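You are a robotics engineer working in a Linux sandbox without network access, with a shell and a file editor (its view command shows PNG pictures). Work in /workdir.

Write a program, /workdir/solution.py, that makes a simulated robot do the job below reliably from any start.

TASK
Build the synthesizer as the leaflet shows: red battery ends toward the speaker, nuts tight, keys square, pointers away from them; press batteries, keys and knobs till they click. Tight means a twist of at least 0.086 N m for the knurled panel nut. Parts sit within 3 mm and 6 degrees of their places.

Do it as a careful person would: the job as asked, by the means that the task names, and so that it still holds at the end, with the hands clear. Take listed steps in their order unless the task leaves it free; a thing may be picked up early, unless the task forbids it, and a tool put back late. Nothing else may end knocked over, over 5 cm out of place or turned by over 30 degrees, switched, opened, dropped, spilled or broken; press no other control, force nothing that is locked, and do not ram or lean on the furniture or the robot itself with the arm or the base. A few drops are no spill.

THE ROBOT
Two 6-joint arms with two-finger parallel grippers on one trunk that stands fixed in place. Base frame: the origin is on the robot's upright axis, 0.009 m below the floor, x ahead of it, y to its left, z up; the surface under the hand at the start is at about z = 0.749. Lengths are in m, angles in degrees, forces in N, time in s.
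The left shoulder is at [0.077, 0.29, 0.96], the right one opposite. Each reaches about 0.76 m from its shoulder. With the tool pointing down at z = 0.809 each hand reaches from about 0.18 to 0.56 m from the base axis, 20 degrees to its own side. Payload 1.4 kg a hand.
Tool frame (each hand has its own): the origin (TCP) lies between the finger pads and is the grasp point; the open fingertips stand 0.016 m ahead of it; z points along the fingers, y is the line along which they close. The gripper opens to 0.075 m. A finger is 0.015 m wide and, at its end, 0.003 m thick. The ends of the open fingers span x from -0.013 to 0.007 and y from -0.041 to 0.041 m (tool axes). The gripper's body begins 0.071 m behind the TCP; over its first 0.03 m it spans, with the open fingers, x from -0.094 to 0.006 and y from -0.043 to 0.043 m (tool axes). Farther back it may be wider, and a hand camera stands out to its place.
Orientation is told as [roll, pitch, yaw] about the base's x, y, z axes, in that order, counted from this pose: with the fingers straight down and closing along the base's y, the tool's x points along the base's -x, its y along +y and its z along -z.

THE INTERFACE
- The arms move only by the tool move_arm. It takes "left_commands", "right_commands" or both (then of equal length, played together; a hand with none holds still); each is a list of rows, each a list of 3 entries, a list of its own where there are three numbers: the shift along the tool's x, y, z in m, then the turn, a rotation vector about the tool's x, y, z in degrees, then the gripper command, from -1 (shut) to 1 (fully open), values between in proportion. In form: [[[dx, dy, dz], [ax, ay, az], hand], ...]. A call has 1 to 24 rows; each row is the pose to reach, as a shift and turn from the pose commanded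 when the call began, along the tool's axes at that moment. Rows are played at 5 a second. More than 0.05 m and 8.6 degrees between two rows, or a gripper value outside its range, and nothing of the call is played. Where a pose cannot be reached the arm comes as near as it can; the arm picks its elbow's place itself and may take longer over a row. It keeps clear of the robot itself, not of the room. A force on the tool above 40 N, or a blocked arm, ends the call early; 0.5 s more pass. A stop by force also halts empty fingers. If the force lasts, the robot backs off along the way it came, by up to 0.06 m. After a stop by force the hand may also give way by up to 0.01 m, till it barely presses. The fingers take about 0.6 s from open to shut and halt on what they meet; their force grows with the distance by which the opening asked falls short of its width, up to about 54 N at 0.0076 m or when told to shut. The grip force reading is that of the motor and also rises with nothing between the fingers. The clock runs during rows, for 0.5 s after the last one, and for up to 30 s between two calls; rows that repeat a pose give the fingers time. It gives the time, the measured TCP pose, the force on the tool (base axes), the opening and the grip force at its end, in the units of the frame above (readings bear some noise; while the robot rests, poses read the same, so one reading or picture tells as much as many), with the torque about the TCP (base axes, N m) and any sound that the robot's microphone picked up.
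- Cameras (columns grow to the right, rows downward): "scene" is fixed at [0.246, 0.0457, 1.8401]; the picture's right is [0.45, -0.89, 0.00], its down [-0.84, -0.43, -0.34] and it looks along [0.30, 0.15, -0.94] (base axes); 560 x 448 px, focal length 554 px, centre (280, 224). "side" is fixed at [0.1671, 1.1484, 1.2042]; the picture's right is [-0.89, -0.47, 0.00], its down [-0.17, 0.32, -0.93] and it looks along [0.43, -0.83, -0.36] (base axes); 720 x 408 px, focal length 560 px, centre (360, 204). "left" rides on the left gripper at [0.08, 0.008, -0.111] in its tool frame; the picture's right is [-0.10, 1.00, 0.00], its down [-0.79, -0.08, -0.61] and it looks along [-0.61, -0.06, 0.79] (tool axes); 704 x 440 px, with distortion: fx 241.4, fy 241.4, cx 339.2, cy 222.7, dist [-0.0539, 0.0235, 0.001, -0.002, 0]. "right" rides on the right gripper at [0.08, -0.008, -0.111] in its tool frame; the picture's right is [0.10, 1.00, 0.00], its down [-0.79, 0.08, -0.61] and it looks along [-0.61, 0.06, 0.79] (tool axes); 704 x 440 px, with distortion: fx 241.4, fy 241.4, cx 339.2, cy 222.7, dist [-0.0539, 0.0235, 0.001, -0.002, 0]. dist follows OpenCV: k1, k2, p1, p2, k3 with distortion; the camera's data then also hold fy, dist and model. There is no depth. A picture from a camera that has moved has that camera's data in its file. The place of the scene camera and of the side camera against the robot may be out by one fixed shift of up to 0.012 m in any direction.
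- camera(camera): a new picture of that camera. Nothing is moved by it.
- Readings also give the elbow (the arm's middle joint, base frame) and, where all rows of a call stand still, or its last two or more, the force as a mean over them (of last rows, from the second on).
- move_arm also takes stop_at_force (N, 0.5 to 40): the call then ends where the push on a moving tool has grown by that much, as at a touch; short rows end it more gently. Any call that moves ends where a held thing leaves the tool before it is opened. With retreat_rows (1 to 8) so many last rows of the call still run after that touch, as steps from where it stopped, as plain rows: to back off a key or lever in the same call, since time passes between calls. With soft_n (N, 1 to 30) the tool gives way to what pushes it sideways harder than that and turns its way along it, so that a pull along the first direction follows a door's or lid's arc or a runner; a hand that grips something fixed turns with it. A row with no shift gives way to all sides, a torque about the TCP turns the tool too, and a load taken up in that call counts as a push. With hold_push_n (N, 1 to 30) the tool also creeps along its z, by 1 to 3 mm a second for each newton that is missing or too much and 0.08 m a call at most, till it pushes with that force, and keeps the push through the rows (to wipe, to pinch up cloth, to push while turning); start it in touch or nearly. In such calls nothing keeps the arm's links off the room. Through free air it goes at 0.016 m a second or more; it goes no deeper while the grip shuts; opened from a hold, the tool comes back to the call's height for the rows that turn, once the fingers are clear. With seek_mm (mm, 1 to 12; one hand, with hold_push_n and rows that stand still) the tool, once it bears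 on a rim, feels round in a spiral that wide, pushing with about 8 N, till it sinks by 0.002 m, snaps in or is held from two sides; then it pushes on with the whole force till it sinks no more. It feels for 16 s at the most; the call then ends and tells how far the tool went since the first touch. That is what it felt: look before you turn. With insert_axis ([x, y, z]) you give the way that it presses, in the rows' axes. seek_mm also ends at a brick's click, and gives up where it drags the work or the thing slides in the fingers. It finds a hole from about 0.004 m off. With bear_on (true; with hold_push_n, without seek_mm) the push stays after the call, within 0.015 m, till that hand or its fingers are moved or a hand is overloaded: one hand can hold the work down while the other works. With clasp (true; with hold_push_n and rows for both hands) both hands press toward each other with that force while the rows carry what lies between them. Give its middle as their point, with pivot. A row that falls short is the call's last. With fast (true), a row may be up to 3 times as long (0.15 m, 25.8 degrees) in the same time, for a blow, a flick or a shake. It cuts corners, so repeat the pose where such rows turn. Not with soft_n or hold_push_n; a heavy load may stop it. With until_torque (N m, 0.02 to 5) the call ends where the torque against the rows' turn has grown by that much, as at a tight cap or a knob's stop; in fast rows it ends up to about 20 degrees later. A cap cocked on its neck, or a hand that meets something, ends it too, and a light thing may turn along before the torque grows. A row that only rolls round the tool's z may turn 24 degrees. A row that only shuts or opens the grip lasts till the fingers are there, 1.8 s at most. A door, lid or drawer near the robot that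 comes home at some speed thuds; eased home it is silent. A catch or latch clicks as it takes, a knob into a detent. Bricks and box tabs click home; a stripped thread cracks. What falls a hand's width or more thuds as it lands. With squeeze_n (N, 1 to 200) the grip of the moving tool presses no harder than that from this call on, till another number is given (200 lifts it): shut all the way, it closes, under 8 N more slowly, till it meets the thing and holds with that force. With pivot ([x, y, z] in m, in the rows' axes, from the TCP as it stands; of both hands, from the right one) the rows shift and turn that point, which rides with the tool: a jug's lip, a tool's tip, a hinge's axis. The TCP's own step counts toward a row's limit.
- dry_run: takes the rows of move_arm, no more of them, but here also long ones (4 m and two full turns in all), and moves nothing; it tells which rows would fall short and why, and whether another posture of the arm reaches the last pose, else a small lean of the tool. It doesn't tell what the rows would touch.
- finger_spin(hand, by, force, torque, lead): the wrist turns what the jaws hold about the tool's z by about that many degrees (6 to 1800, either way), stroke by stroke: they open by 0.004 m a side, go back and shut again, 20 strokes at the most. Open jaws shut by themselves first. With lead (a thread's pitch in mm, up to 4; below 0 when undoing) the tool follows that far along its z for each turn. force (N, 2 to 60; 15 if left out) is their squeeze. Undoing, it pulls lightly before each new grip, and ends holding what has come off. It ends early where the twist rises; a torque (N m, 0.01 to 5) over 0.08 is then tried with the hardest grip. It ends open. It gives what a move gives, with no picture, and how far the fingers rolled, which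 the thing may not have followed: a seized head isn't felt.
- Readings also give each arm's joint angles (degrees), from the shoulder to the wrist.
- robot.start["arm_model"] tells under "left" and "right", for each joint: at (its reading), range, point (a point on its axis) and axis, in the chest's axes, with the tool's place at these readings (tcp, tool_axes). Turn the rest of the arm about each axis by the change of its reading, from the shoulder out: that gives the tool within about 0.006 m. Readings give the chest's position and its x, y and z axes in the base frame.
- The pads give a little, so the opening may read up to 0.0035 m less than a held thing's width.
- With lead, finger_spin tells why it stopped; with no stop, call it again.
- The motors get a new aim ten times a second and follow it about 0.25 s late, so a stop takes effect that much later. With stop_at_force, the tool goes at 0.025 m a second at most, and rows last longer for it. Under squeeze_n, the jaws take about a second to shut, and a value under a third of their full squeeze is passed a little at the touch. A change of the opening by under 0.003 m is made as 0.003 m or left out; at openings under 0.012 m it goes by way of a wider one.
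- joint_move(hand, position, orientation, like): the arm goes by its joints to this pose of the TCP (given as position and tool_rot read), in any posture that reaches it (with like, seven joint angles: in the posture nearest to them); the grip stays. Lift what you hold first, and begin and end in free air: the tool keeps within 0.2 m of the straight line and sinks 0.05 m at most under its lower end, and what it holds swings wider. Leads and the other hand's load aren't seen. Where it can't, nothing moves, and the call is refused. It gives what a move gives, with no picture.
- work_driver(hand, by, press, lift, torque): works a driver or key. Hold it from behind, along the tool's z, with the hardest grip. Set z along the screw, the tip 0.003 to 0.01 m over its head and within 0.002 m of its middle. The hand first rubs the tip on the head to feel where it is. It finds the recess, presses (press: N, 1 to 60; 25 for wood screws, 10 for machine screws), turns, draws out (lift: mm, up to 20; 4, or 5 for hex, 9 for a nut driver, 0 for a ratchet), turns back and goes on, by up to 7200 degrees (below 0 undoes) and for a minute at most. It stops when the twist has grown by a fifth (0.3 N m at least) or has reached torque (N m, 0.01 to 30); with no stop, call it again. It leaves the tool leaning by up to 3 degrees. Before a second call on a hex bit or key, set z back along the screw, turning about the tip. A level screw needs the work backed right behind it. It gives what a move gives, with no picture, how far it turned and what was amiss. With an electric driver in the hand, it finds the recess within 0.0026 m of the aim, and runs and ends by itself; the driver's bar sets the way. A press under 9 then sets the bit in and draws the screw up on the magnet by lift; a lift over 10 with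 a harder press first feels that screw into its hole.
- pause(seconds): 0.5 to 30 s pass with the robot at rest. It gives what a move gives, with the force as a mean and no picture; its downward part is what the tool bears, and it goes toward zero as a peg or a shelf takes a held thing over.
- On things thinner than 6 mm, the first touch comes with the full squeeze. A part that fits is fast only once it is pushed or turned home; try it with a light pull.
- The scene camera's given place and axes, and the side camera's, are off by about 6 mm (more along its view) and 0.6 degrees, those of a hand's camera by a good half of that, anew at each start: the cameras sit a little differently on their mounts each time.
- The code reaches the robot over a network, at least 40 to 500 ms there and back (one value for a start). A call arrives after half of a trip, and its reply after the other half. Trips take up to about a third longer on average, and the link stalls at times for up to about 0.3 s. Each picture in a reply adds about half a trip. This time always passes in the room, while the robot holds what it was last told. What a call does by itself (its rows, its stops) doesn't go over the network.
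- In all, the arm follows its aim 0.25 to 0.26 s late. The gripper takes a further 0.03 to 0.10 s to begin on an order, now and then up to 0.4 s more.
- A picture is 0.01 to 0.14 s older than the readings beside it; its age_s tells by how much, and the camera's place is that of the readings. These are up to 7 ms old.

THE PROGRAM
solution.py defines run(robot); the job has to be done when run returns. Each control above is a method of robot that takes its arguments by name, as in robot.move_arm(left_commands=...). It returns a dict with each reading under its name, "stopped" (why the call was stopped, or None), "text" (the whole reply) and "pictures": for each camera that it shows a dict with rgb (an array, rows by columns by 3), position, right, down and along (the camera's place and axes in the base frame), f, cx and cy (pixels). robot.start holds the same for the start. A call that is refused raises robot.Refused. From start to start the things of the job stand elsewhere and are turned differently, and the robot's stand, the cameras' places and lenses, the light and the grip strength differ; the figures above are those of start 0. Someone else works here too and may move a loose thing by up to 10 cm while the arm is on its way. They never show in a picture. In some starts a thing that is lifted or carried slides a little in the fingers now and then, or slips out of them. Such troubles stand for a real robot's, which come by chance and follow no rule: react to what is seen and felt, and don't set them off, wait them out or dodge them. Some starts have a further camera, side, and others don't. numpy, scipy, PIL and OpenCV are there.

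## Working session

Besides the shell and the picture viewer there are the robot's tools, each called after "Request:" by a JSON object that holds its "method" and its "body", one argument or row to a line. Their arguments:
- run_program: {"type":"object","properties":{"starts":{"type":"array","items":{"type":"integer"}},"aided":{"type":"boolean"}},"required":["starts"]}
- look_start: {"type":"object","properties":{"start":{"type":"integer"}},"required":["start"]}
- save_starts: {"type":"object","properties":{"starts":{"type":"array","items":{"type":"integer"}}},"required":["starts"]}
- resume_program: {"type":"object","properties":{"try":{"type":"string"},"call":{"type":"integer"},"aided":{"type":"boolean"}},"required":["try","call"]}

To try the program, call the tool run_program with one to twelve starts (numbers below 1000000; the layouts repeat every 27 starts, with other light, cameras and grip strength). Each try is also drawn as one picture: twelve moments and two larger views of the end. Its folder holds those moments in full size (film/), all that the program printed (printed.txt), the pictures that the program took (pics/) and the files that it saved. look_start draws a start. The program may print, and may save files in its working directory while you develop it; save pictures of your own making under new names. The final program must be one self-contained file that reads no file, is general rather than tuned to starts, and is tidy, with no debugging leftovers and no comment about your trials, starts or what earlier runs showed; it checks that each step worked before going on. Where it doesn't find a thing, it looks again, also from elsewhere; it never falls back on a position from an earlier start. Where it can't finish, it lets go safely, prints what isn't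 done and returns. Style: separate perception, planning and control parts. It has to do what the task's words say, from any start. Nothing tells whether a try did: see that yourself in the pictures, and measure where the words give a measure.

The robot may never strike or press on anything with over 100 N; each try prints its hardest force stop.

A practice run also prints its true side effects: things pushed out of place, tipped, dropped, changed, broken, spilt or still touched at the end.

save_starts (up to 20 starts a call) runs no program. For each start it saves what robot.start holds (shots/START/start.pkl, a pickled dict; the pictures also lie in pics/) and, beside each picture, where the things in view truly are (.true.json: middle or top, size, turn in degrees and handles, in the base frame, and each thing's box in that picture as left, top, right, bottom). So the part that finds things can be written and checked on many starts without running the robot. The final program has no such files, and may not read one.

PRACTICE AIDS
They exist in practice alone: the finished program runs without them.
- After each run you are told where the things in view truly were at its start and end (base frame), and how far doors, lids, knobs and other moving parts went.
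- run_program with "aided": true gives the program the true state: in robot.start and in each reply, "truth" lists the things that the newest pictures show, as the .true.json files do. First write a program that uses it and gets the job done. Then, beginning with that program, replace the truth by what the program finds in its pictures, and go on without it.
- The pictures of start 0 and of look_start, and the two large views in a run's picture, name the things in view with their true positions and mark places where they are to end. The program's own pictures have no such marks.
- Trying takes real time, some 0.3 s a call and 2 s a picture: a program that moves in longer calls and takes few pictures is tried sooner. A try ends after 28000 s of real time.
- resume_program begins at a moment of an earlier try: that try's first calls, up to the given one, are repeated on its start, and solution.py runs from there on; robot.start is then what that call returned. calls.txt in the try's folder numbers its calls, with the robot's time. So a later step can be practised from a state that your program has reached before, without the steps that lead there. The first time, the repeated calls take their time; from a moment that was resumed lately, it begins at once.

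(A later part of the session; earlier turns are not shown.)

```bash
cd /workdir && cat parts/c_track.py parts/d_scene.py
```

```text
# =============================================================================
# Perception 1: fitting a shape's edges to a picture
# =============================================================================

class Picture:
    """A camera's picture and its lens. Points are given in the camera's frame."""

    def __init__(self, data):
        self.smooth = cv2.GaussianBlur(data["rgb"].astype(np.float32), (0, 0), 0.7)
        self.size = np.array(self.smooth.shape[1::-1])
        self.focal, self.centre = data["f"], np.array([data["cx"], data["cy"]])
        self.distortion = np.array(data.get("dist", np.zeros(5)), float)
        axes = Rotation.from_matrix(np.transpose([data["right"], data["down"], data["along"]]))
        self.reported = pose(axes.as_matrix(), np.multiply(data["position"], 1000))
        self.covered = np.zeros(self.smooth.shape[:2], np.uint8)

    def project(self, points):
        x, y = np.moveaxis(points[..., :2] / np.maximum(points[..., 2:], 1), -1, 0)
        k1, k2, p1, p2, k3 = self.distortion
        r = np.minimum(x * x + y * y, 6)
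        gain = 1 + r * (k1 + r * (k2 + r * k3)) + np.clip(2 * (p1 * y + p2 * x), -0.1, 0.1)
        return np.stack([x * gain + p2 * r, y * gain + p1 * r], -1) * self.focal + self.centre

    def rays(self, pixels):
        flat = (np.reshape(pixels, (-1, 1, 2)) - self.centre) / self.focal
        return np.c_[cv2.undistortPoints(flat, np.eye(3), self.distortion)[:, 0], np.ones(len(flat))]

    def sample(self, pixels, image=None):
        """Colours at a two-dimensional array of pixel positions."""
        return cv2.remap(self.smooth if image is None else image, pixels.astype(np.float32), None,
                         cv2.INTER_LINEAR, borderMode=cv2.BORDER_REPLICATE)

    def log_blur(self, pixels):
        return cv2.GaussianBlur(cv2.log(self.smooth + 25), (0, 0), pixels)

    def shows(self, points):
        pixels = self.project(points)
        inside = (points[..., Z] > 20) & (pixels > 3).all(-1) & (pixels < self.size - 4).all(-1)
        column, row = pixels[inside].astype(int).T
        inside[inside] = self.covered[row, column] == 0
        return inside

    def cover(self, shape, view):
        """Marks where the camera's own gripper hides the view."""
        for solid in shape.solids:
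            points = carry(view, solid.points)
            if points[:, Z].min() > 5:
                between = (points[:, None] + points[None]).reshape(-1, 3) / 2
                cv2.fillConvexPoly(self.covered, cv2.convexHull(self.project(between).round().astype(np.int32)), 1)
        self.covered[int(0.7 * self.size[1]):] = 1
        self.covered = cv2.dilate(self.covered, np.ones((5, 5), np.uint8))


def trace(placed, rays):
    """Depth and colour that rays from the camera meet among (shape, view) pairs."""
    depth, colour = np.full(len(rays), np.inf), np.full((len(rays), 3), np.nan)
    directions = unit(rays)
    for shape, view in placed:
        middle = view[:3, 3]
        if (directions @ middle).max() ** 2 > middle @ middle - shape.radius ** 2:
            shape.cast(-middle @ view[:3, :3], rays @ view[:3, :3], depth, colour)
    return depth, colour


class Outline:
    """Points on those edges of a shape that a picture should show, view being its pose in the camera."""
    FEWEST = 8

    def __init__(self, picture, shape, view, others, spacing):
        self.picture = picture
        first, second = (shape.sides @ inv(view)[:, 3] > 0).T
        shown = (first != second) | (first & second & shape.sharp)
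        edges = shape.edges[shown]
        ends = np.clip(picture.project(carry(view, edges)), -300, 1000)
        counts = norm(ends[:, 0] - ends[:, 1], axis=1) * shape.weights[shown] / spacing
        run = np.r_[0, np.cumsum(counts)]
        marks = np.arange(0.5, run[-1])
        index = np.searchsorted(run, marks) - 1
        along = edges[index, 1] - edges[index, 0]
        self.points = edges[index, 0] + along * ((marks - run[index]) / counts[index])[:, None]
        self.along, self.contrast = unit(along), np.zeros_like(along)
        self.keep(picture.shows(carry(view, self.points)))
        if len(self.points):
            self.drop_hidden(view, [(shape, view)] + others)
        self.share = len(self.points) / max(len(marks), 1)
        self.usable = len(self.points) >= self.FEWEST

    def keep(self, which):
        self.points, self.along, self.contrast = self.points[which], self.along[which], self.contrast[which]

    def drop_hidden(self, view, placed):
        """Also notes which way the colour should change across each edge, where that is known."""
        pixels, normals = self.in_picture(view)
        beside = self.picture.rays([pixels - 0.8 * normals, pixels + 0.8 * normals])
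        depth, colour = trace(placed, np.vstack([carry(view, self.points), beside]))
        _, before, after = np.split(colour, 3)
        dark_before, dark_after = (side[:, 0] == COLOURS["rubber"][0] for side in (before, after))
        change = np.nan_to_num(after - before)
        hue = change - 0.8 * change.mean(1, keepdims=True)
        on_felt = (before[:, :1] == COLOURS["felt"][0]) | (after[:, :1] == COLOURS["felt"][0])
        change = np.where((norm(hue, axis=1, keepdims=True) > 55) | on_felt, hue, change)
        change += 200.0 * (dark_before * 1 - dark_after)[:, None]
        self.contrast = unit(change) * (norm(change, axis=1, keepdims=True) > 50)
        self.keep((depth[:len(pixels)] > 0.997) & ~(dark_before & dark_after))

    def in_picture(self, view):
        pixels, ahead = self.picture.project(carry(view, [self.points, self.points + 0.1 * self.along]))
        return pixels, unit(ahead - pixels)[:, ::-1] * [1, -1]

    def motion(self, view, directions):
        """How far each point moves along a direction in the picture, for each part of a twist."""
        points = carry(view, self.points)
        pull = np.c_[directions, -(directions * points[:, :2]).sum(1) / points[:, Z]]
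        pull = pull * self.picture.focal / points[:, 2:] @ view[:3, :3]
        return np.c_[pull, np.cross(self.points, pull)]

    def match(self, view, span):
        """The likeliest edge within span pixels of each point: its place, normal, strength and darker side."""
        pixels, normals = self.in_picture(view)
        steps = np.arange(-span - 1.5, span + 1.6, 0.5)
        line = pixels[:, None] + normals[:, None] * steps[:, None]
        profile = sum(self.picture.sample(line + normals[:, None, ::-1] * [k, -k]) for k in (-1, 0, 1)) / 3
        change = profile[:, 2:] - profile[:, :-2]
        slope = norm(change, axis=2)
        middle, steps = slope[:, 1:-1], steps[2:-2]
        peak = (middle >= slope[:, 2:]) & (middle > slope[:, :-2]) & (middle > 4)
        # In shadow the brightness may change the wrong way, but the hue still changes as it should.
        hue = (profile - profile.mean(2, keepdims=True)) / (profile.mean(2, keepdims=True) + 25)
        in_colour, in_hue = (np.einsum("ijk,ik->ij", a, self.contrast) for a in (change[:, 1:-1], hue[:, 3:-1] - hue[:, 1:-3]))
        peak &= (in_colour >= 0.3 * middle * self.contrast.any(1)[:, None]) | (in_hue > 0.03)
        relative = (middle / (profile[:, 2:-2].mean(2) + 25)) ** 2
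        strength = peak * relative / (relative + 0.01)
        best = (strength * np.exp(-0.85 * (steps / span) ** 2)).argmax(1)
        rows = np.arange(len(best))
        low, top, high = (slope[rows, best + k] for k in range(3))
        offset = steps[best] + 0.25 * np.clip((low - high) / np.minimum(low - 2 * top + high, -1e-6), -1, 1)
        darker = np.tanh((profile[rows, best] - profile[rows, best + 4]).mean(1) / 40)
        return pixels + normals * offset[:, None], normals, strength[rows, best], darker


def likeness(picture, shape, view, others):
    """The share of a shape's visible area that has about the hue it should have."""
    grid = np.mgrid[-1:1:13j, -1:1:13j, :1].reshape(3, -1).T
    rays = view[:3, 3] + 0.8 * shape.radius * grid
    depth, colour = trace([(shape, view)], rays)
    shown = (depth < trace(others, rays)[0]) & picture.shows(rays)
    if not shown.any():
        return 0
    seen, wanted = np.log([picture.sample(picture.project(rays[None, shown]))[0] + 25, np.nan_to_num(colour[shown]) + 25])
    seen, wanted = seen - seen.mean(1, keepdims=True), wanted - wanted.mean(1, keepdims=True)
    along = (seen * unit(wanted)).sum(1)
    return np.where(norm(wanted, axis=1) < 0.2, norm(seen, axis=1) < 0.3,
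                    (along > 0.85 * norm(seen, axis=1)) & (along > 0.3 * norm(wanted, axis=1))).mean()


Fit = namedtuple("Fit", "score view share information pull")
USUAL_SPILL, SPILL_DOUBT = 0.2, 0.3


def refine(picture, shape, others, expected, spread, view):
    """Moves a view till the shape's edges lie on the picture's, held to the expected view by its spread.

    Light spills over edges toward their darker side; by how many pixels is fitted along with the view.
    """
    spacing = np.clip(shape.radius * picture.focal / norm(view[:3, 3]) / 12, 1.2, 3)
    stiffness, spill = block_diag(inv(spread + doubt(0.3, 0.1)), SPILL_DOUBT ** -2), USUAL_SPILL
    for spans in ((3.5, 2.5), (2, 2)):
        outline = Outline(picture, shape, view, others, spacing)
        if not outline.usable:
            return Fit(0, view, 0, None, None)
        trust = 12 / (1 + len(outline.points) / 40)
        for span in spans:
            found, normals, strength, darker = outline.match(view, span)
            motion = np.c_[outline.motion(view, normals), darker]
            for _ in range(3):
                miss = ((found - picture.project(carry(view, outline.points))) * normals).sum(1) - spill * darker
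                weighted = motion.T * trust * strength / (1 + (miss / (0.4 * span)) ** 2) ** 2
                information, pull = weighted @ motion, weighted @ miss
                strayed = np.r_[twist_between(expected, view), spill - USUAL_SPILL]
                step = np.linalg.solve(information + stiffness, pull - stiffness @ strayed)
                view, spill = moved(view, step[:6]), spill + step[6]
    pull -= information @ step
    information -= np.outer(information[6], information[6]) / (information + stiffness)[6, 6]
    return Fit((strength * np.exp(-0.8 * miss ** 2)).mean(), view, outline.share, information[:6, :6], pull[:6])


def likely_views(picture, shape, others, expected, spread):
    """A coarse-to-fine random search for the few views, within the spread, that lie best on edges."""
    outline = Outline(picture, shape, expected, others, 2)
    if not outline.usable:
        return [expected]
    random = np.random.default_rng(len(outline.points))
    outline.keep(random.permutation(len(outline.points))[:160])
    pixels, normals = (a.astype(np.float32) for a in outline.in_picture(expected))
    root = np.linalg.cholesky(spread + doubt(0.1, 0.01))
    motion = np.stack([outline.motion(expected, normals * 0 + axis) for axis in np.eye(2)], 1).reshape(-1, 6) @ root
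    metric = motion.T @ motion / len(pixels)
    reach = np.sqrt(np.trace(metric))
    if reach < 1.5:
        return [expected]
    guesses = np.vstack([np.zeros(6), 1.3 * random.normal(size=(int(min(100 * reach, 1500)), 6))])
    known, contrast = outline.contrast.any(1), outline.contrast.astype(np.float32)
    for blur in np.repeat([b for b in (3.5, 2.4, 1.6) if b < reach / 4] + [1.0], 2):
        image = picture.log_blur(blur)
        places = pixels + (guesses @ motion.T).astype(np.float32).reshape(len(guesses), -1, 2)
        across = normals * np.float32(blur)
        change = picture.sample(places + across, image) - picture.sample(places - across, image)
        slope = np.where(known, np.einsum("ijk,jk->ij", change, contrast).clip(0),
                         np.sqrt(np.einsum("ijk,ijk->ij", change, change)))
        merit = (slope / (slope + 0.25)).mean(1) - 0.001 * (guesses ** 2).sum(1)
        best = guesses[np.argsort(-merit)[:int(np.clip(2 * reach, 8, 30))]]
        jitter = np.linalg.cholesky(inv(2 * np.eye(6) + 0.75 * metric / blur ** 2))
        guesses = np.vstack([best, np.repeat(best, 20, 0) + random.normal(size=(20 * len(best), 6)) @ jitter.T])
    distinct = []
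    for guess in best:
        if all((guess - other) @ metric @ (guess - other) > 6 for other in distinct):
            distinct.append(guess)
    return [moved(expected, root @ guess) for guess in distinct[:3]]


def locate(picture, shape, others, expected, spread):
    fits = [refine(picture, shape, others, expected, spread, view)
            for view in likely_views(picture, shape, others, expected, spread)]
    return max(fits, key=lambda fit: fit.score)


# =============================================================================
# Perception 2: one Kalman filter over the arms' errors and all poses
# =============================================================================

class Belief:
    """The joint covariance of members that each own some slots and can be corrected."""

    def __init__(self):
        self.covariance = np.zeros((0, 0))
        self.members = []

    def enrol(self, member, covariance):
        size = len(self.covariance)
        self.covariance = np.pad(self.covariance, (0, len(covariance)))
        self.covariance[size:, size:] = covariance
        self.members.append(member)
        return slice(size, size + len(covariance))

    def fade(self, slots, memory, noise):
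        """Keeps that share of the errors in these slots and adds fresh ones."""
        self.covariance[slots] *= np.reshape(memory, (-1, 1))
        self.covariance[:, slots] *= memory
        self.covariance[slots, slots] += noise

    def expect(self, camera, body):
        """A body's view in a camera, how it depends on the slots, and its spread."""
        place = body.pose
        sensitivity = adjoint(inv(place)) @ (body.sensitivity() - camera.sensitivity())
        return inv(camera.pose) @ place, sensitivity, sensitivity @ self.covariance @ sensitivity.T

    def surprise(self, camera, body, fit):
        """By how many standard deviations a fit differs from what was expected."""
        view, _, spread = self.expect(camera, body)
        spread = spread + doubt(0.7, 0.35)
        push = np.linalg.solve(np.eye(6) + fit.information @ spread,
                               fit.information @ twist_between(view, fit.view) + fit.pull)
        return np.sqrt(push @ spread @ push)

    def fuse(self, camera, body, fit):
        total = np.zeros(len(self.covariance))
        for _ in range(3):
            view, sensitivity, spread = self.expect(camera, body)
            gain = self.covariance @ sensitivity.T @ inv(np.eye(6) + fit.information @ spread)
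            step = gain @ (fit.information @ (sensitivity @ total - twist_between(fit.view, view)) + fit.pull) - total
            for member in self.members:
                member.correct(step[member.slots])
            total += step
            if abs(step).max() < 1:
                break
        shrunk = self.covariance - gain @ fit.information @ (sensitivity @ self.covariance)
        self.covariance = (shrunk + shrunk.T) / 2


class Body:
    """A thing with a pose in its parent, which is an arm, another body or None."""

    def __init__(self, belief, name, shape=None):
        self.belief, self.name, self.shape = belief, name, shape
        self.kind = name.split()[-1]
        self.parent, self.local = None, np.eye(4)
        self.slots = belief.enrol(self, np.zeros((6, 6)))

    def put(self, parent, local, spread):
        self.parent, self.local = parent, local
        self.belief.fade(self.slots, 0, spread)
        return self

    def loosen(self, spread):
        self.belief.fade(self.slots, 1, spread)

    def correct(self, step):
        if step.any():
            self.local = moved(self.local, step)

    @property
    def pose(self):
        return self.local if self.parent is None else self.parent.pose @ self.local

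    def sensitivity(self):
        result = np.zeros((6, len(self.belief.covariance))) if self.parent is None else self.parent.sensitivity()
        result[:, self.slots] = adjoint(self.pose)
        return result


class ArmModel:
    """Where a tool truly is, reckoned from the left shoulder: the arm sits askew, its joints are off their readings."""
    MOUNT_PITCH = -0.9
    MOUNT_DOUBT = {"left": (0, (0.3, 0.5, 0)), "right": ((9, 6, 6), (0.3, 0.5, 0.5))}
    OFFSET_DOUBT = (0.3, 0.4, 0.5, 2.2, 2, 2.5)
    SAG = np.array([0, 0.06, 0.05, 0.2, 0, 0])
    PLAY = np.array([0, 0, 0, 0.11, 0.17, 0])
    WANDER = np.array([0.15, 0.08, 0.08, 0.15, 0.2, 0.15])

    def __init__(self, belief, side):
        self.belief, self.side = belief, side
        self.mount = Body(belief, "mount").put(None, shift(*SHOULDERS[side]) @ turn(Y, self.MOUNT_PITCH),
                                               doubt(*self.MOUNT_DOUBT[side]))
        self.errors = np.zeros((2, 6))
        self.slots = belief.enrol(self, np.diag(np.r_[self.OFFSET_DOUBT, self.WANDER] ** 2))
        self.reading, self.opening = np.zeros(6), 0.0
        self.sag = self.frames = None
        self.read(self.reading, self.opening)

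    def read(self, joints, opening):
        """New readings. The more the joints have moved, the less is known of their wander."""
        travel = abs(joints - self.reading)
        memory = np.exp(-travel - travel.max() / 10)
        self.belief.fade(slice(self.slots.stop - 6, self.slots.stop), memory,
                         np.diag((1 - memory ** 2) * self.WANDER ** 2))
        self.errors[1] *= memory
        self.reading, self.opening, self.sag = joints, opening, self.sag_at(joints)
        self.correct(np.zeros(12))

    def sag_at(self, joints):
        torques = gravity_torques(joint_frames(self.side, joints))
        return self.SAG * torques + self.PLAY * np.tanh(torques / 0.05)

    def correct(self, step):
        self.errors += step.reshape(2, 6)
        self.frames = joint_frames(self.side, self.reading + self.errors.sum(0) + self.sag)

    @property
    def askew(self):
        return self.mount.pose @ shift(*-SHOULDERS[self.side])

    @property
    def pose(self):
        return self.askew @ self.frames[-1]

    def sensitivity(self):
        result = self.mount.sensitivity()
        result[:, self.slots] = np.tile(np.radians(joint_twists(self.askew @ self.frames)), 2)
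        return result

    def reading_for(self, tool):
        """The joint readings at which the tool truly has this pose; roughly, for a stack of poses."""
        joints = solve_joints(self.side, inv(self.askew) @ tool) - self.errors.sum(0)
        return joints - (self.sag_at(joints) if joints.ndim == 1 else self.sag)
def read_tool(reply, side):
    """The tool's pose as the motors read it."""
    rotation = Rotation.from_euler("xyz", reply[side + "_tool_rot"], degrees=True).as_matrix()
    return pose(rotation, np.multiply(reply[side + "_position"], 1000)) @ FINGERS_DOWN


Shot = namedtuple("Shot", "side picture joints opening")
View = namedtuple("View", "picture camera")
FAINTLY_SEEN, CLEARLY_SEEN = 0.28, 0.42


class Scene:
    """All that is known about the arms, their cameras and the things on the table."""
    TABLE_HEIGHT = 743

    def __init__(self, start):
        self.belief = belief = Belief()
        self.arms = {side: ArmModel(belief, side) for side in SHOULDERS}
        self.mounts, self.cameras, self.fingers = {}, {}, {}
        self.table = Body(belief, "table").put(None, shift(z=self.TABLE_HEIGHT), doubt((0, 0, 10), 0))
        self.trays = [Body(belief, side + " tray", tray_shape(side)) for side in SHOULDERS]
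        self.plinth = Body(belief, "plinth", plinth_shape())
        self.batteries = [Body(belief, "battery", battery_shape()) for _ in HOLDERS]
        self.speaker = Body(belief, "speaker", speaker_shape())
        self.board = Body(belief, "circuit board", board_shape())
        self.panel = Body(belief, "front panel", panel_shape())
        self.nuts = [Body(belief, "nut", nut_shape()) for _ in STUDS]
        self.knobs = [Body(belief, colour + " knob", knob_shape(colour)) for colour in KNOB_PLACES]
        self.keys = [Body(belief, "key", key_shape()) for _ in KEY_PLACES]
        self.parts = [self.plinth, *self.batteries, self.speaker, self.board, self.panel,
                      *self.nuts, *self.knobs, *self.keys]
        self.readings = start
        self.catch_up()
        for side, arm in self.arms.items():
            self.mounts[side] = inv(read_tool(start, side)) @ Picture(start["pictures"][side]).reported
            self.cameras[side] = Body(belief, "camera").put(arm, self.mounts[side], doubt((2, 2, 4), 0.25))
            self.fingers[side] = Body(belief, "fingers").put(arm, np.eye(4), doubt(0.3, 0.1))

    def catch_up(self):
        """Sets the arms' models to the latest readings."""
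        for side, arm in self.arms.items():
            arm.read(solve_joints(side, read_tool(self.readings, side)), 1000 * self.readings[side + "_opening"])

    def shot(self, side, data):
        picture = Picture(data)
        joints = solve_joints(side, picture.reported @ inv(self.mounts[side]))
        return Shot(side, picture, joints, self.arms[side].opening)

    def recall(self, shot):
        """Sets the arm's model to the moment of a shot; gives the picture with the camera's pose."""
        self.arms[shot.side].read(shot.joints, shot.opening)
        return View(shot.picture, self.cameras[shot.side].pose)

    def mask_gripper(self, shot):
        shot.picture.covered[:] = 0
        shot.picture.cover(finger_shape(round(shot.opening)), inv(self.cameras[shot.side].local))

    def known(self, without=None):
        """The things whose place is known, save one and what it carries."""
        return [body for body in self.trays + self.parts if body.parent and without not in (body, body.parent)]

    def layers(self):
        """The plinth and the long parts on it, topmost first."""
        return [body for body in (self.panel, self.board) if body.parent is self.plinth] + [self.plinth]

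    def floor(self, points, without=None):
        """The height of the table, or of the long things on it, at each point."""
        points = np.c_[points[:, :2], np.full(len(points), self.table.pose[Z, 3])]
        above = points.mean(0) + 1e5 * UP
        placed = [(body.shape, shift(*-above) @ body.pose) for body in self.known(without) if body.kind in LONG_KINDS]
        depth, _ = trace(placed, points - above)
        return points[:, Z] + 1e5 * (1 - np.minimum(depth, 1))

    def gaps(self, points, most, without=None):
        """How far each point lies from the nearest known thing, up to most."""
        result = np.minimum(points[:, Z] - self.table.pose[Z, 3], most)
        for body in self.known(without):
            near = np.flatnonzero(in_bounds(points, carry(body.pose, body.shape.points), most))
            result[near] = np.minimum(result[near], body.shape.distance(carry(inv(body.pose), points[near]), most))
        return result

    def occupied(self, points, radius):
        """Whether a known small part lies that near to each point, or just under it."""
        middles = [body.pose[:3, 3] for body in self.known() if body.kind not in LONG_KINDS]
        offsets = np.reshape(middles, (-1, 3)) - points[..., None, :]
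        return ((norm(offsets[..., :2], axis=-1) < radius) & (abs(offsets[..., Z]) < 22)).any(-1)

    def placed(self, camera, without):
        """The shapes around, with their views in a camera."""
        return [(body.shape, inv(camera) @ body.pose) for body in self.known() if body is not without]

    def measure(self, shot, body):
        """Fits a body to a shot; a fit far from what was expected scores less."""
        camera = self.cameras[shot.side]
        expected, _, spread = self.belief.expect(camera, body)
        fit = locate(shot.picture, body.shape, self.placed(camera.pose, body), expected, spread)
        return fit._replace(score=fit.score and fit.score / (1 + (self.belief.surprise(camera, body, fit) / 7) ** 4))

    def track(self, shot, body, least=CLEARLY_SEEN, share=0.0, leeway=None):
        """Corrects all estimates by a body's edges in a shot; gives the fit, or None if it isn't seen there.

        The leeway is how far the body may have moved; that is granted only where it fits clearly better.
        """
        fit = self.measure(shot, body)
        if leeway is not None:
            movable = self.plinth if body in self.layers() else body
            movable.loosen(leeway)
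            elsewhere = self.measure(shot, body)
            if elsewhere.score > max(fit.score + 0.1, CLEARLY_SEEN) and elsewhere.share > max(0.7 * fit.share, share, 0.15):
                fit = elsewhere
            else:
                movable.loosen(-leeway)
        if fit.score < least or fit.share < share:
            return None
        self.belief.fuse(self.cameras[shot.side], body, fit)
        return fit

    def track_fingers(self, shot):
        """Finds how the camera sits on its hand from the fingers' outline."""
        self.fingers[shot.side].shape = finger_shape(shot.opening)
        return self.track(shot, self.fingers[shot.side], 0.6)
```

```bash
cd /workdir && cat parts/f_plan.py
```

```text
# =============================================================================
# Planning: which hand takes a part how, and whether it is set down on the way
# =============================================================================

JOINT_LOW, JOINT_HIGH = np.array([-100, -60, 27, -86, -86, -115]), np.array([100, 112, 160, 86, 86, 115])
# Corners of camera and gripper, and the wrist, as balls in the tool's frame: x, y, z, radius.
OUTERMOST = np.array([[102, 20, -136, 0], [102, -20, -136, 0], [-94, 43, -71, 0], [-94, -43, -71, 0], [-44, 0, -166, 28]])
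CHEST_FRONT = 175
INWARD_SWING = 67
TABLE_BEFORE_TRAYS = 150
WISHED_STATIONS = np.array([(300, 0), (400, 300), (400, -300)])
# How far off its seat the panel rests on top of the stems instead of sinking over them.
BETWEEN_HOLES = (-60, -12, 12, 60)
JAW_PLAY = 12
HOVER = 35

# grips: tool poses in the part's frame; eased: the same, no flatter than the table allows;
# clumsy: the further cost of fitting the part with that grip.
Grasps = namedtuple("Grasps", "grips eased width opening cost clumsy")
Move = namedtuple("Move", "cost side grasp goal final")


def pinches(places, width, cost=0.0, steepest=50, overlap=4.5, play=JAW_PLAY, clumsy=0.0):
    """Grasps that close along the y of each place, from all tilts about that line."""
    tilts = np.arange(-steepest, steepest + 1, 5 if steepest <= 60 else 10)
    grips, eased = (combine(places, turn(Y, angles), FINGERS_DOWN, shift(z=overlap - FINGERTIP))
                    for angles in (tilts, tilts if steepest <= 60 else tilts.clip(-38, 38)))
    cost = np.add.outer(np.broadcast_to(cost, len(places)), (abs(tilts) - 45).clip(0) / 10 + 2 * (abs(tilts) > 65)).ravel()
    width, opening, clumsy = (np.repeat(np.broadcast_to(value, len(places)), len(tilts))
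                              for value in (width, min(width + play, 75), clumsy))
    return Grasps(grips, eased, width, opening, cost, clumsy)


@functools.cache
def grasps_for(kind):
    round_about, square, both_ways = (turn(Z, np.arange(0, 360, step)) for step in (15, 90, 180))
    if kind == "plinth":
        families = [pinches(combine(shift(HOLDERS[1] + 17, 0, 26.5), both_ways), 21, steepest=30)]
    elif kind == "battery":
        rolls = np.arange(-30, 31, 10)
        families = [pinches(combine(turn(X, rolls), shift(z=1), both_ways), 14, np.repeat(abs(rolls) / 15, 2)),
                    pinches(combine(shift(z=1), turn(Z, [90, 270])), 50, 3, clumsy=np.inf)]
    elif kind == "board":
        switches = combine(shift([-40, 0, 40], -14, 8.5), square)
        stems = combine(shift(*np.transpose(KEY_PLACES + list(KNOB_PLACES.values())), 17), round_about)
        families = [pinches(switches, 13.4, abs(switches[:, X, 3]) / 30, 55, clumsy=abs(switches[:, X, 3]) / 13),
                    pinches(stems, 6, 3 + abs(stems[:, X, 3]) / 15, 55, play=16, clumsy=3)]
    elif kind == "panel":
        rolled = [shift(y=29 * np.sign(roll)) @ turn(X, roll) @ shift(y=-29 * np.sign(roll)) for roll in range(-8, 9, 4)]
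        places = combine(shift(np.arange(-100, 101, 20), 0, 3), rolled, both_ways)
        flat = pinches(combine(shift(np.arange(-60, 61, 10), 0, 0.5), both_ways), 58, steepest=25, overlap=0)
        slant, off_centre = abs(flat.grips[:, Z, X]), abs(flat.grips[:, X, 3])
        off_floor = shift(z=5.6 * slant) @ flat.grips
        families = [pinches(places, 58, (places[:, X, 3] / 55) ** 2 + lean(places) / 4, 50, overlap=6),
                    flat._replace(grips=off_floor, eased=off_floor, cost=(2 + (off_centre / 40) ** 2) * (1 + 3 * slant))]
    elif kind == "speaker":
        families = [pinches(combine(shift(z=4.5), round_about), 40, steepest=150, overlap=2.5)]
    else:
        families = [pinches(square if kind == "key" else round_about, 17.5, steepest=150, overlap=2.5)]
    return joined(*families)


def grasps_at(part):
    """As a last resort, a small part is also taken from above however it lies, and the pads square it."""
    if part.kind not in ON_STEMS:
        return grasps_for(part.kind)
    rough = pinches(turn(Z, range(0, 360, 30)), 15, 40, overlap=2.5, play=22, clumsy=np.inf)
    return joined(grasps_for(part.kind), rough._replace(grips=inv(part.pose) @ shift(*part.pose[:3, 3]) @ rough.grips))


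def joined(*families):
    return Grasps(*(np.concatenate(field) for field in zip(*families)))


def shortlist(cost):
    """The cheapest few, and a sample of the others that aren't much dearer."""
    order = np.argsort(cost)
    others = order[30:][cost[order[30:]] < cost.min() + 7]
    return np.r_[order[:30], others[::len(others) // 30 + 1]]


def pick_out(grasps, which):
    return Grasps(*(field[which] for field in grasps))


class Planner:
    RELAY_COST, PROPPING_COST = 1.8, 2.5

    def __init__(self, scene):
        self.scene = scene
        self.obstructed = []

    def strain(self, side, tools):
        """How near tool poses bring an arm to its limits; inf where it can't go."""
        joints = self.scene.arms[side].reading_for(tools)
        room = np.nan_to_num(np.minimum(joints - JOINT_LOW, JOINT_HIGH - joints), nan=-1)
        room[..., 0] = np.minimum(room[..., 0], 3 * (INWARD_SWING + joints[..., 0] * np.sign(SHOULDERS[side][Y])))
        hindmost = (carry(inv(self.scene.arms[side].askew) @ tools, OUTERMOST[:, :3])[..., X] - OUTERMOST[:, 3]).min(-1)
        cost = np.exp(-room.clip(0) / 10).sum(-1) + ((75 - joints[..., 2]).clip(0) / 30) ** 2
        return np.where((room.min(-1) > 0) & (hindmost > CHEST_FRONT), cost, np.inf)

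    def crowding(self, tools, openings, without):
        """How near the open hand comes to things at these poses; inf where more than a fingertip would meet them."""
        points, room = hand_points(openings)
        gap = self.scene.gaps(carry(tools, points).reshape(-1, 3), 14, without).reshape(room.shape) - room
        cost = 0.05 * np.exp(-gap.clip(0) / 2).sum(1) + 10 * (0.3 - gap.min(1)).clip(0)
        return np.where(((gap < 0) & (room > 2)).any(1), np.inf, cost)

    def effort(self, side, places, grips, openings, without, steep):
        """The cost of holding a part with each grip (columns) at each place (rows)."""
        tools = combine(places, grips)
        cost = self.strain(side, tools) + (np.degrees(np.arccos(-tools[:, Z, Z].clip(-1, 1))) / steep) ** 2
        cost[tools[:, Z, Z] > -0.5] = np.inf
        able = np.isfinite(cost)
        cost[able] += self.crowding(tools[able], np.resize(openings, len(tools))[able], without)
        return cost.reshape(-1, len(grips))

    def free_room(self, without, over_low_things=False):
        """A function that tells how far points lie from the nearest thing, tray rim or edge of the table."""
        cell, corner = 4, SEARCHED[0]

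        def cells(points):
            return np.rint((points[..., :2] - corner) / cell).astype(np.int32)

        free = np.zeros(cells(SEARCHED[1])[::-1], np.uint8)
        rims = [carry(tray.pose @ shift(-ahead), tray.shape.solids[0].points)
                for ahead in (0, TABLE_BEFORE_TRAYS) for tray in self.scene.trays if tray.parent]
        cv2.fillConvexPoly(free, cv2.convexHull(cells(np.vstack(rims))), 1)
        for body in self.scene.known(without):
            for solid in body.shape.solids:
                is_floor = body.kind == "tray" and solid.colour != "pine"
                if not over_low_things or body.kind in LONG_KINDS and not is_floor:
                    cv2.drawContours(free, [cv2.convexHull(cells(carry(body.pose, solid.points)))], 0, 0, 1 if is_floor else -1)
        for points in self.obstructed:
            cv2.fillConvexPoly(free, cv2.convexHull(cells(points)), 0)
        room = cell * cv2.distanceTransform(np.pad(free[1:-1, 1:-1], 1), cv2.DIST_L2, 3).T
        return lambda points: room[tuple(np.moveaxis(cells(points).clip(0, np.subtract(room.shape, 1)), -1, 0))]

    def spots(self, part, yaw, room):
        """Upright poses all over the table for a part with this yaw, and the room that each has around it."""
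        x, y = np.mgrid[220:560:12, -420:620:12].reshape(2, -1)
        low, high = part.shape.points.min(0), part.shape.points.max(0)
        places = shift(x, y, self.scene.floor(np.c_[x, y], part) - low[Z]) @ turn(Z, yaw)
        footprint = itertools.product(*(np.linspace(a, b, 2 + int((b - a) / 25)) for a, b in zip(low[:2], high)), [0])
        return places, room(carry(places, list(footprint))).min(1)

    def stations(self, part, over_low_things=False):
        """Free poses to set a part down at, before either arm and between the two."""
        room, result = self.free_room(part, over_low_things), []
        for yaw in range(0, 360, 30):
            places, margin = self.spots(part, yaw, room)
            cost = norm(places[:, :2, 3] - WISHED_STATIONS[:, None], axis=2) + 4 * (45 - margin).clip(0) + 1000 * (margin < 16)
            result += [places[index] for index in np.unique(cost.argmin(1)) if margin[index] >= 16]
        return np.reshape([self.propped(part, place) for place in result] if over_low_things else result, (-1, 4, 4))

    def propped(self, part, place):
        """A flat part's place, raised onto the highest thing under it."""
        slab = part.shape.solids[0].points
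        tops = [carry(body.pose, body.shape.points)[:, Z].max() for body in self.scene.known(part) if body.kind not in LONG_KINDS
                and in_bounds(carry(inv(place), body.pose[:3, 3])[:, :2], slab[:, :2], body.shape.radius)[0]]
        return shift(z=max([*tops, *self.scene.floor(carry(place, slab), part)]) - place[Z, 3]) @ place

    def work_places(self):
        """Poses for the plinth, best first, at which both hands reach its parts and can stand over its studs."""
        plinth = self.scene.plinth
        room, options = self.free_room(plinth), []
        for yaw in range(-135, -44, 15):
            places, margin = self.spots(plinth, yaw, room)
            marks = carry(places, [[STUDS[0], 0, 0], [STUDS[1], 0, 0], [0, 0, 0]])[..., :2]
            left, right = (norm(marks - shoulder[:2], axis=2) for shoulder in SHOULDERS.values())
            cost = (10 * (np.minimum(left, right) - 420).clip(0).sum(1) + 3 * (left[:, 2] - 400).clip(0) + right[:, 2]
                    + 10 * (290 - marks[..., X]).clip(0).sum(1) + 6 * (45 - margin).clip(0) + 1000 * (margin < 16))
            options.append((cost.min() + 2 * abs(yaw + 90), places[cost.argmin()]))
        options.sort(key=lambda option: option[0])
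        return np.array([place for cost, place in options if cost < options[0][0] + 40])

    def next_move(self, part, goals, shunned=()):
        """The cheapest way to bring a part to one of its goals, or else to a station from which that is easier."""
        grasps = grasps_at(part)
        take, seat, moves = {}, {}, []
        steep = 22 if part.shape.radius > 20 else 14
        camera_heights = (grasps.grips @ self.scene.mounts["left"])[:, Z, 3]
        clumsy = grasps.clumsy + ((110 - camera_heights).clip(0) / 20) ** 2
        for side in SHOULDERS:
            take[side] = self.effort(side, part.pose, grasps.grips, grasps.opening, None, 45)[0] + grasps.cost
            for tool in shunned:
                take[side] += 4 * np.exp(-3 * ((part.pose @ grasps.grips - tool)[:, :3, :3] ** 2).sum((1, 2)))
            seat[side] = self.effort(side, shift(z=2) @ goals, grasps.grips, grasps.opening - 4, part, steep) + clumsy
            moves.append(self.cheapest(side, grasps, goals, take[side] + seat[side] + 5 * (lean(part.pose) > 15), True))
        if min(move.cost for move in moves) > self.RELAY_COST + 1:
            moves += self.relays(part, grasps, take, {side: seat[side].min(0) + grasps.cost for side in SHOULDERS})
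        return min(moves, key=lambda move: move.cost)

    def relays(self, part, grasps, take, finish):
        """Each hand's best move to a station, given what each grasp costs now and at the goal."""
        stations, board = self.stations(part), self.scene.board
        if part is self.scene.panel:
            stations = np.vstack([stations, board.pose @ shift(BETWEEN_HOLES, 0, board.shape.points[:, Z].max())])
        level = len(stations)
        if part.kind in RESTS:
            stations = np.vstack([stations, self.stations(part, True)])
        if not len(stations):
            return
        onward = np.full(len(stations), 30.0)
        for side in SHOULDERS:
            best = shortlist(finish[side])
            retake = self.effort(side, stations, grasps.grips[best], grasps.opening[best], part, 45)
            onward = np.minimum(onward, (retake + finish[side][best]).min(1))
        onward[level:] += self.PROPPING_COST
        for side in SHOULDERS:
            best = shortlist(take[side])
            lay = self.effort(side, stations, grasps.eased[best], grasps.opening[best], part, 60)
            total = take[side][best] + lay + onward[:, None] + self.RELAY_COST
            yield self.cheapest(side, pick_out(grasps, best), stations, total, False)

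    def cost_from(self, place, part, goals):
        """What the next move would cost if the part lay at that place."""
        was, part.local = part.local, inv(part.parent.pose) @ place
        cost = self.next_move(part, goals).cost
        part.local = was
        return cost

    def set_aside(self, part, taken):
        """Where a held part goes after a setback: back where it was taken, or a flat one to the handiest free place."""
        if part.kind in RESTS:
            stations = self.stations(part)
            cost = self.effort(taken.side, stations, taken.grasp.grips[None], taken.grasp.opening, part, 60)
            if np.isfinite(cost).any():
                return taken._replace(goal=stations[cost.argmin()])
        return taken

    def drag(self, part, goals, distance):
        """How a corner of the shut fingertips, set into a hole, draws the panel off the plinth's side, or else nearer and round.

        The cost is mostly that of the move that follows.
        """
        plinth, holes, moves = self.scene.plinth, np.array([(*hole, 3) for hole in [*KEY_PLACES, *KNOB_PLACES.values()]]), []
        hemmed_in = plinth.shape.distance(carry(inv(plinth.pose) @ part.pose, holes * [1.8, 2.1, 0]), 20).min() < 12
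        for side, shoulder in SHOULDERS.items():
            if hemmed_in:
                edge = -np.sign((inv(part.pose) @ plinth.pose)[Y, 3])
                step, used = shift(y=15 * edge), abs(holes[:, X]) < 30
            else:
                end, edge = unit(carry(inv(part.pose), shoulder)[0, :2])
                step = shift(distance * end, distance * edge) @ turn(Z, 8.5 * np.tanh(6 * end * edge))
                used = holes[:, X] * np.sign(end) > 50
            swung = part.pose @ np.array([np.eye(4), step, step @ step])
            places = combine(shift(*holes[used].T), turn(Z, range(0, 360, 15)))
            touches = pinches(places, 0, 4 * (places[:, Y, 3] * edge > 0), overlap=0, play=0)
            touches = touches._replace(grips=touches.grips @ shift(5.3 * np.sign(touches.grips[:, Z, X].round(3))))
            cost = self.effort(side, swung[:2], touches.grips, 0, part, 60).sum(0) + touches.cost
            after = min(self.cost_from(swung[1], part, goals), self.cost_from(swung[2], part, goals) + 1.5, 30)
            moves.append(self.cheapest(side, touches, swung[1:], 0.3 * cost[None] + after, False))
        return min(moves, key=lambda move: move.cost)

    def fingertips_on(self, part):
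        """How shut fingertips best stand on the top of a part."""
        top = shift(*part.pose[:2, 3], carry(part.pose, part.shape.solids[0].points)[:, Z].max())[None]
        touches = pinches(turn(Z, range(0, 360, 15)), 0, steepest=20, overlap=-1.5, play=0)
        moves = []
        for side, shoulder in SHOULDERS.items():
            askew = abs(wrapped(heading(-touches.grips[:, :3, X]) - heading(top[0, :3, 3] - shoulder)))
            cost = self.effort(side, top, touches.grips, 0, part, 10) + askew / 60 + norm(top[0, :3, 3] - shoulder) / 200
            moves.append(self.cheapest(side, touches, top, cost, True))
        return min(moves, key=lambda move: move.cost)

    def beside(self, side, tool, height):
        """A tool pose near this one at which a long load, that much higher, doesn't hide the plinth from the camera."""
        across = self.scene.plinth.pose[:3, Y]
        offsets = np.outer([55, 40, -55, -40, 25, -25, 0], across) * (-1 if across @ tool[:3, X] > 0.3 else 1)
        tools = shift(*offsets.T) @ tool
        return tools[np.argmin(self.strain(side, shift(z=height) @ tools).clip(0, 9) + np.arange(len(tools)) / 2)]

    def vantage(self, side, target, swing, slant):
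        """A tool pose from which the camera sees a point well, about that far aside and off the vertical; and its cost."""
        height = max(self.scene.table.pose[Z, 3] + 100, target[Z] + 65)
        above = shift(*target[:2], height) @ turn(Z, heading(target - SHOULDERS[side]))
        x, y = np.mgrid[-240:61:20, -100:101:20].reshape(2, -1)
        tools = combine(above, shift(x, y), turn(Z, range(-80, 81, 20)), turn(Y, range(-32, 9, 8)), FINGERS_DOWN)
        tools = np.vstack([tools, combine(above, shift(x, y), turn(Y, [-30, -15]), turn(Z, [-45, 45]), FINGERS_DOWN)])
        cameras = tools @ self.scene.mounts[side]
        seen = carry(inv(cameras), target)[:, 0]
        wanted = (above @ turn(Z, swing) @ turn(Y, -slant))[:3, Z]
        cost = (self.strain(side, tools) + norm(seen, axis=1) / 100 + 3 * norm(unit(cameras[:, :3, 3] - target) - wanted, axis=1)
                + 2 * norm(unit(seen)[:, :2] - [0, -0.35], axis=1) + 20 * (abs(unit(seen)[:, Y] + 0.36) - 0.16).clip(0))
        return cost.min(), tools[cost.argmin()]

    @staticmethod
    def cheapest(side, grasps, places, cost, final):
        place, grasp = np.unravel_index(cost.argmin(), cost.shape)
        return Move(cost[place, grasp], side, pick_out(grasps, grasp), places[place], final)
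```

```bash
cd /workdir && cat parts/g_control.py
```

```text
# =============================================================================
# Control: moving one arm
# =============================================================================

class Setback(Exception):
    """A step has not worked; the job looks again and tries anew."""


class Displaced(Setback):
    """The plinth has been moved."""


class Lost(Exception):
    """The job can't go on."""


class Arm:
    """The joints are soft and stick, so fine moves carry a small, fading shake that works them loose."""
    FRICTION = np.array([0.3, 0.75, -0.55, 0.35, 0.45, 0.35])
    STIFFNESS = np.array([80, 80, 80, 10, 10, 5])
    TRAVEL_HEIGHT = 95
    STRETCHED_ELBOW = 62

    def __init__(self, robot, scene, side, team):
        self.robot, self.scene, self.side, self.team = robot, scene, side, team
        self.model = scene.arms[side]
        self.aim, self.aim_known = self.model.reading, False
        self.droop = np.array([0, 0, -0.2, 0.1, -0.05, 0])
        self.opening = 75
        self.load = None
        self.snapped = False

    def tool_at(self, joints):
        return joint_frames(self.side, joints)[-1]

    def order(self, control, **arguments):
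        try:
            reply = self.scene.readings = control(**arguments)
        except self.robot.Refused as refusal:
            raise Setback(str(refusal)) from refusal
        self.scene.catch_up()
        self.snapped |= any(sound in str(reply.get("heard")) for sound in ("snap", "click"))
        if reply["stopped"]:
            for arm in self.team.values():
                arm.aim, arm.aim_known = arm.model.reading, False
            raise Setback(reply["stopped"])

    def play(self, path, **options):
        """Plays joint angles, one set to a row."""
        for first in range(0, len(path), 24):
            batch, start = path[first:first + 24], self.tool_at(self.aim)
            twists = [twist_between(start, self.tool_at(joints)) for joints in batch]
            rows = [[(t[:3] / 1000).tolist(), np.degrees(t[3:]).tolist(), self.opening / 37.5 - 1] for t in twists]
            self.order(self.robot.move_arm, **{self.side + "_commands": rows}, **options)
            self.aim = batch[-1]

    def steps(self, waypoints, mm=40, degrees=7):
        """The way from the present aim through the waypoints, cut into rows."""
        path = []
        for start, end in zip([self.aim, *waypoints], waypoints):
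            tools = [self.tool_at(joints) for joints in np.linspace(start, end, 5)]
            twists = np.array([twist_between(a, b) for a, b in zip(tools, tools[1:])])
            count = 4 * max(norm(twists[:, :3], axis=1).max() / mm, np.degrees(norm(twists[:, 3:], axis=1)).max() / degrees)
            path += list(np.linspace(start, end, int(np.ceil(count - 1e-3)) + 1)[1:])
        return path

    def raised(self, joints, mm):
        """Joint angles for the tool that much higher; at full stretch the shoulder lifts it."""
        higher = solve_joints(self.side, shift(z=mm) @ self.tool_at(joints))
        if ((higher > JOINT_LOW - 1) & (higher < JOINT_HIGH + 1)).all():
            return higher
        reach = norm((self.tool_at(joints)[:3, 3] - SHOULDERS[self.side])[:2])
        return joints - np.eye(6)[1] * np.degrees(mm / reach)

    def aloft(self, joints):
        """The same posture, raised till hand and load pass over everything."""
        points = hand_points(75)[0]
        if self.load:
            points = np.vstack([points, carry(self.load.local, self.load.shape.points)])
        lowest = carry(self.model.askew @ self.tool_at(joints + self.model.errors[0]), points)[:, Z].min()
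        return self.raised(joints, max(self.scene.table.pose[Z, 3] + self.TRAVEL_HEIGHT - lowest, 0))

    def jump(self, joints):
        """A move in free air that needs no knowledge of the present aim."""
        tool = self.tool_at(joints)
        angles = Rotation.from_matrix((tool @ FINGERS_DOWN)[:3, :3]).as_euler("xyz", degrees=True)
        self.order(self.robot.joint_move, hand=self.side, position=(tool[:3, 3] / 1000).tolist(),
                   orientation=angles.tolist())
        self.aim, self.aim_known = joints, True

    def travel(self, joints):
        """Up, across and down."""
        if not self.aim_known:
            self.play(self.steps([self.raised(self.aloft(self.aim), 20)]))
            self.jump(self.aim)
        across = np.linspace(self.aim, joints, 2 + int(abs(joints - self.aim).max() / 25))
        self.play(self.steps([self.aloft(between) for between in across] + [joints]) + [joints])
        fell_short = "short by" in self.scene.readings["text"]
        self.aim_known = abs(self.aim - self.model.reading).max() < 4 and not fell_short
        if fell_short:
            with contextlib.suppress(Setback):
                self.jump(joints)

    def hover(self, tool, height=HOVER):
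        self.travel(self.raised(self.joints_for(tool), height))

    def lift(self, mm):
        self.play(self.steps([self.raised(self.aim, mm)], 12))

    def joints_for(self, tool):
        joints = self.model.reading_for(tool)
        if not np.isfinite(joints).all():
            raise Setback("out of reach")
        return joints + self.droop

    def shaken(self, path, strength=2.5):
        sizes = np.r_[np.full(len(path), strength), np.linspace(3, 0.8, 12), 0]
        rows = path + (path or [self.aim])[-1:] * 13
        return list(rows + np.outer(sizes * (-1) ** np.arange(len(rows), 0, -1), self.FRICTION))

    def ease(self, tool, mm=8):
        """A slow, shaken move; gives by how much the tool has missed its aim."""
        self.play(self.shaken(self.steps([self.joints_for(tool)], mm, 2)))
        if any(words in self.scene.readings["text"] for words in ("leant on", "robot's body")):
            self.aim_known = False
            raise Setback("something is in the arm's way")
        return self.model.pose[:3, 3] - tool[:3, 3]

    def settle(self, tool, within=0.6):
        """Brings the tool to a pose in free air, and learns how far the joints droop there."""
        for _ in range(3):
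            miss = self.ease(tool)
            self.droop += 0.25 * (self.aim - self.model.reading - self.droop)
            if norm(miss) < within:
                break

    def reach(self, tool):
        """Brings the tool to a pose close to things, making up for what it misses by; gives the last miss.

        A stretched arm ends each move some mm off by chance, shaken or not, so it is only nudged till it is there.
        """
        bias, misses = np.zeros(3), [self.ease(tool)]
        for slack in np.linspace(1, 1.8, 14):
            miss, heights = misses[-1], np.array(misses)[-3:, Z]
            arrived = norm(miss[:2]) < 1.3 * slack and abs(miss[Z] + 0.4) < 1.6 * slack
            if arrived or len(misses) > 2 and heights.min() > 1 and np.ptp(heights) < 0.8:
                break
            bias = (bias - 0.5 * miss.clip(-4, 4)).clip(-7, 7)
            if self.aim[2] < self.STRETCHED_ELBOW:
                self.play([self.joints_for(shift(*bias) @ tool)])
            else:
                self.ease(shift(*bias) @ tool)
            misses.append(self.model.pose[:3, 3] - tool[:3, 3])
        return misses[-1]

    def open_to(self, opening):
        self.opening, self.load = opening, None
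        self.play([self.aim] * 2)

    def grip(self, squeeze):
        """Shuts the jaws and gives their opening. A part that shifts as they close may stop the call."""
        self.opening, joints = 0, self.aim
        try:
            self.play([joints] * 2, squeeze_n=squeeze)
        except Setback:
            self.play([joints] * 4, squeeze_n=squeeze)
        return self.model.opening

    def yielding(self, force):
        """How far the joints give way while the fingertips push with this force."""
        frames = joint_frames(self.side, self.model.reading)
        tip = carry(frames[-1], [0, 0, FINGERTIP])[0]
        return np.degrees(np.r_[force, np.cross(tip, force)] @ joint_twists(frames) / 1000 / self.STIFFNESS)

    def press(self, forces):
        """Pushes down harder and harder till something snaps home, and eases off again."""
        touching = self.model.reading + self.droop
        for force in forces:
            if not self.snapped:
                self.play(self.steps([touching + self.yielding(-force * UP)], 6, 3))
        self.play(self.steps([touching], 12, 4))

    def rub(self, tool, inner, outer):
        """Rubs the load around a pose in a widening spiral, bearing down lightly."""
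        bearing = self.yielding(-2.5 * UP)
        offsets = turn(Z, np.arange(24) * 30)[:, :3, X] * np.linspace(inner, outer, 24)[:, None]
        path = [self.joints_for(shift(*offset) @ tool) + bearing for offset in offsets]
        self.play(self.shaken(path)[:23] + path[-1:])

    def pull(self, start, end):
        """Draws the fingertips from one pose to another while they bear down, leading them till they are there."""
        bearing, way, begun = self.yielding(-3 * UP), (end - start)[:3, 3], self.model.pose
        self.play(self.steps([self.joints_for(start) + bearing], 6, 2))
        for lead in range(-8, 25, 4):
            self.play(self.shaken(self.steps([self.joints_for(shift(*lead * unit(way)) @ end) + bearing], 3, 2), 1))
            if (self.model.pose - begun)[:3, 3] @ unit(way) > norm(way) - 3:
                break
        self.play(self.steps([self.model.reading + self.droop], 12, 4))

    def wind(self, path):
        """Turns what the jaws hold along a path, leading the joints by their friction; tells whether it resisted."""
        try:
            self.play(list(path + 0.8 * abs(self.FRICTION) * np.tanh(np.gradient(path, axis=0) / 0.15))[1:], until_torque=0.11)
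        except Setback:
            return True
        return False

    def wrench(self, joints, twist):
        """Turns on clockwise in small steps; tells whether the wrist came to bear this twist, friction aside."""
        self.play([joints] * 2, squeeze_n=200)
        for _ in range(10):
            self.play([self.aim + 0.7 * np.eye(6)[5]] * 2)
            if np.radians((self.aim - self.model.reading - self.FRICTION)[5]) * self.STIFFNESS[5] > twist:
                return True
        return False
```

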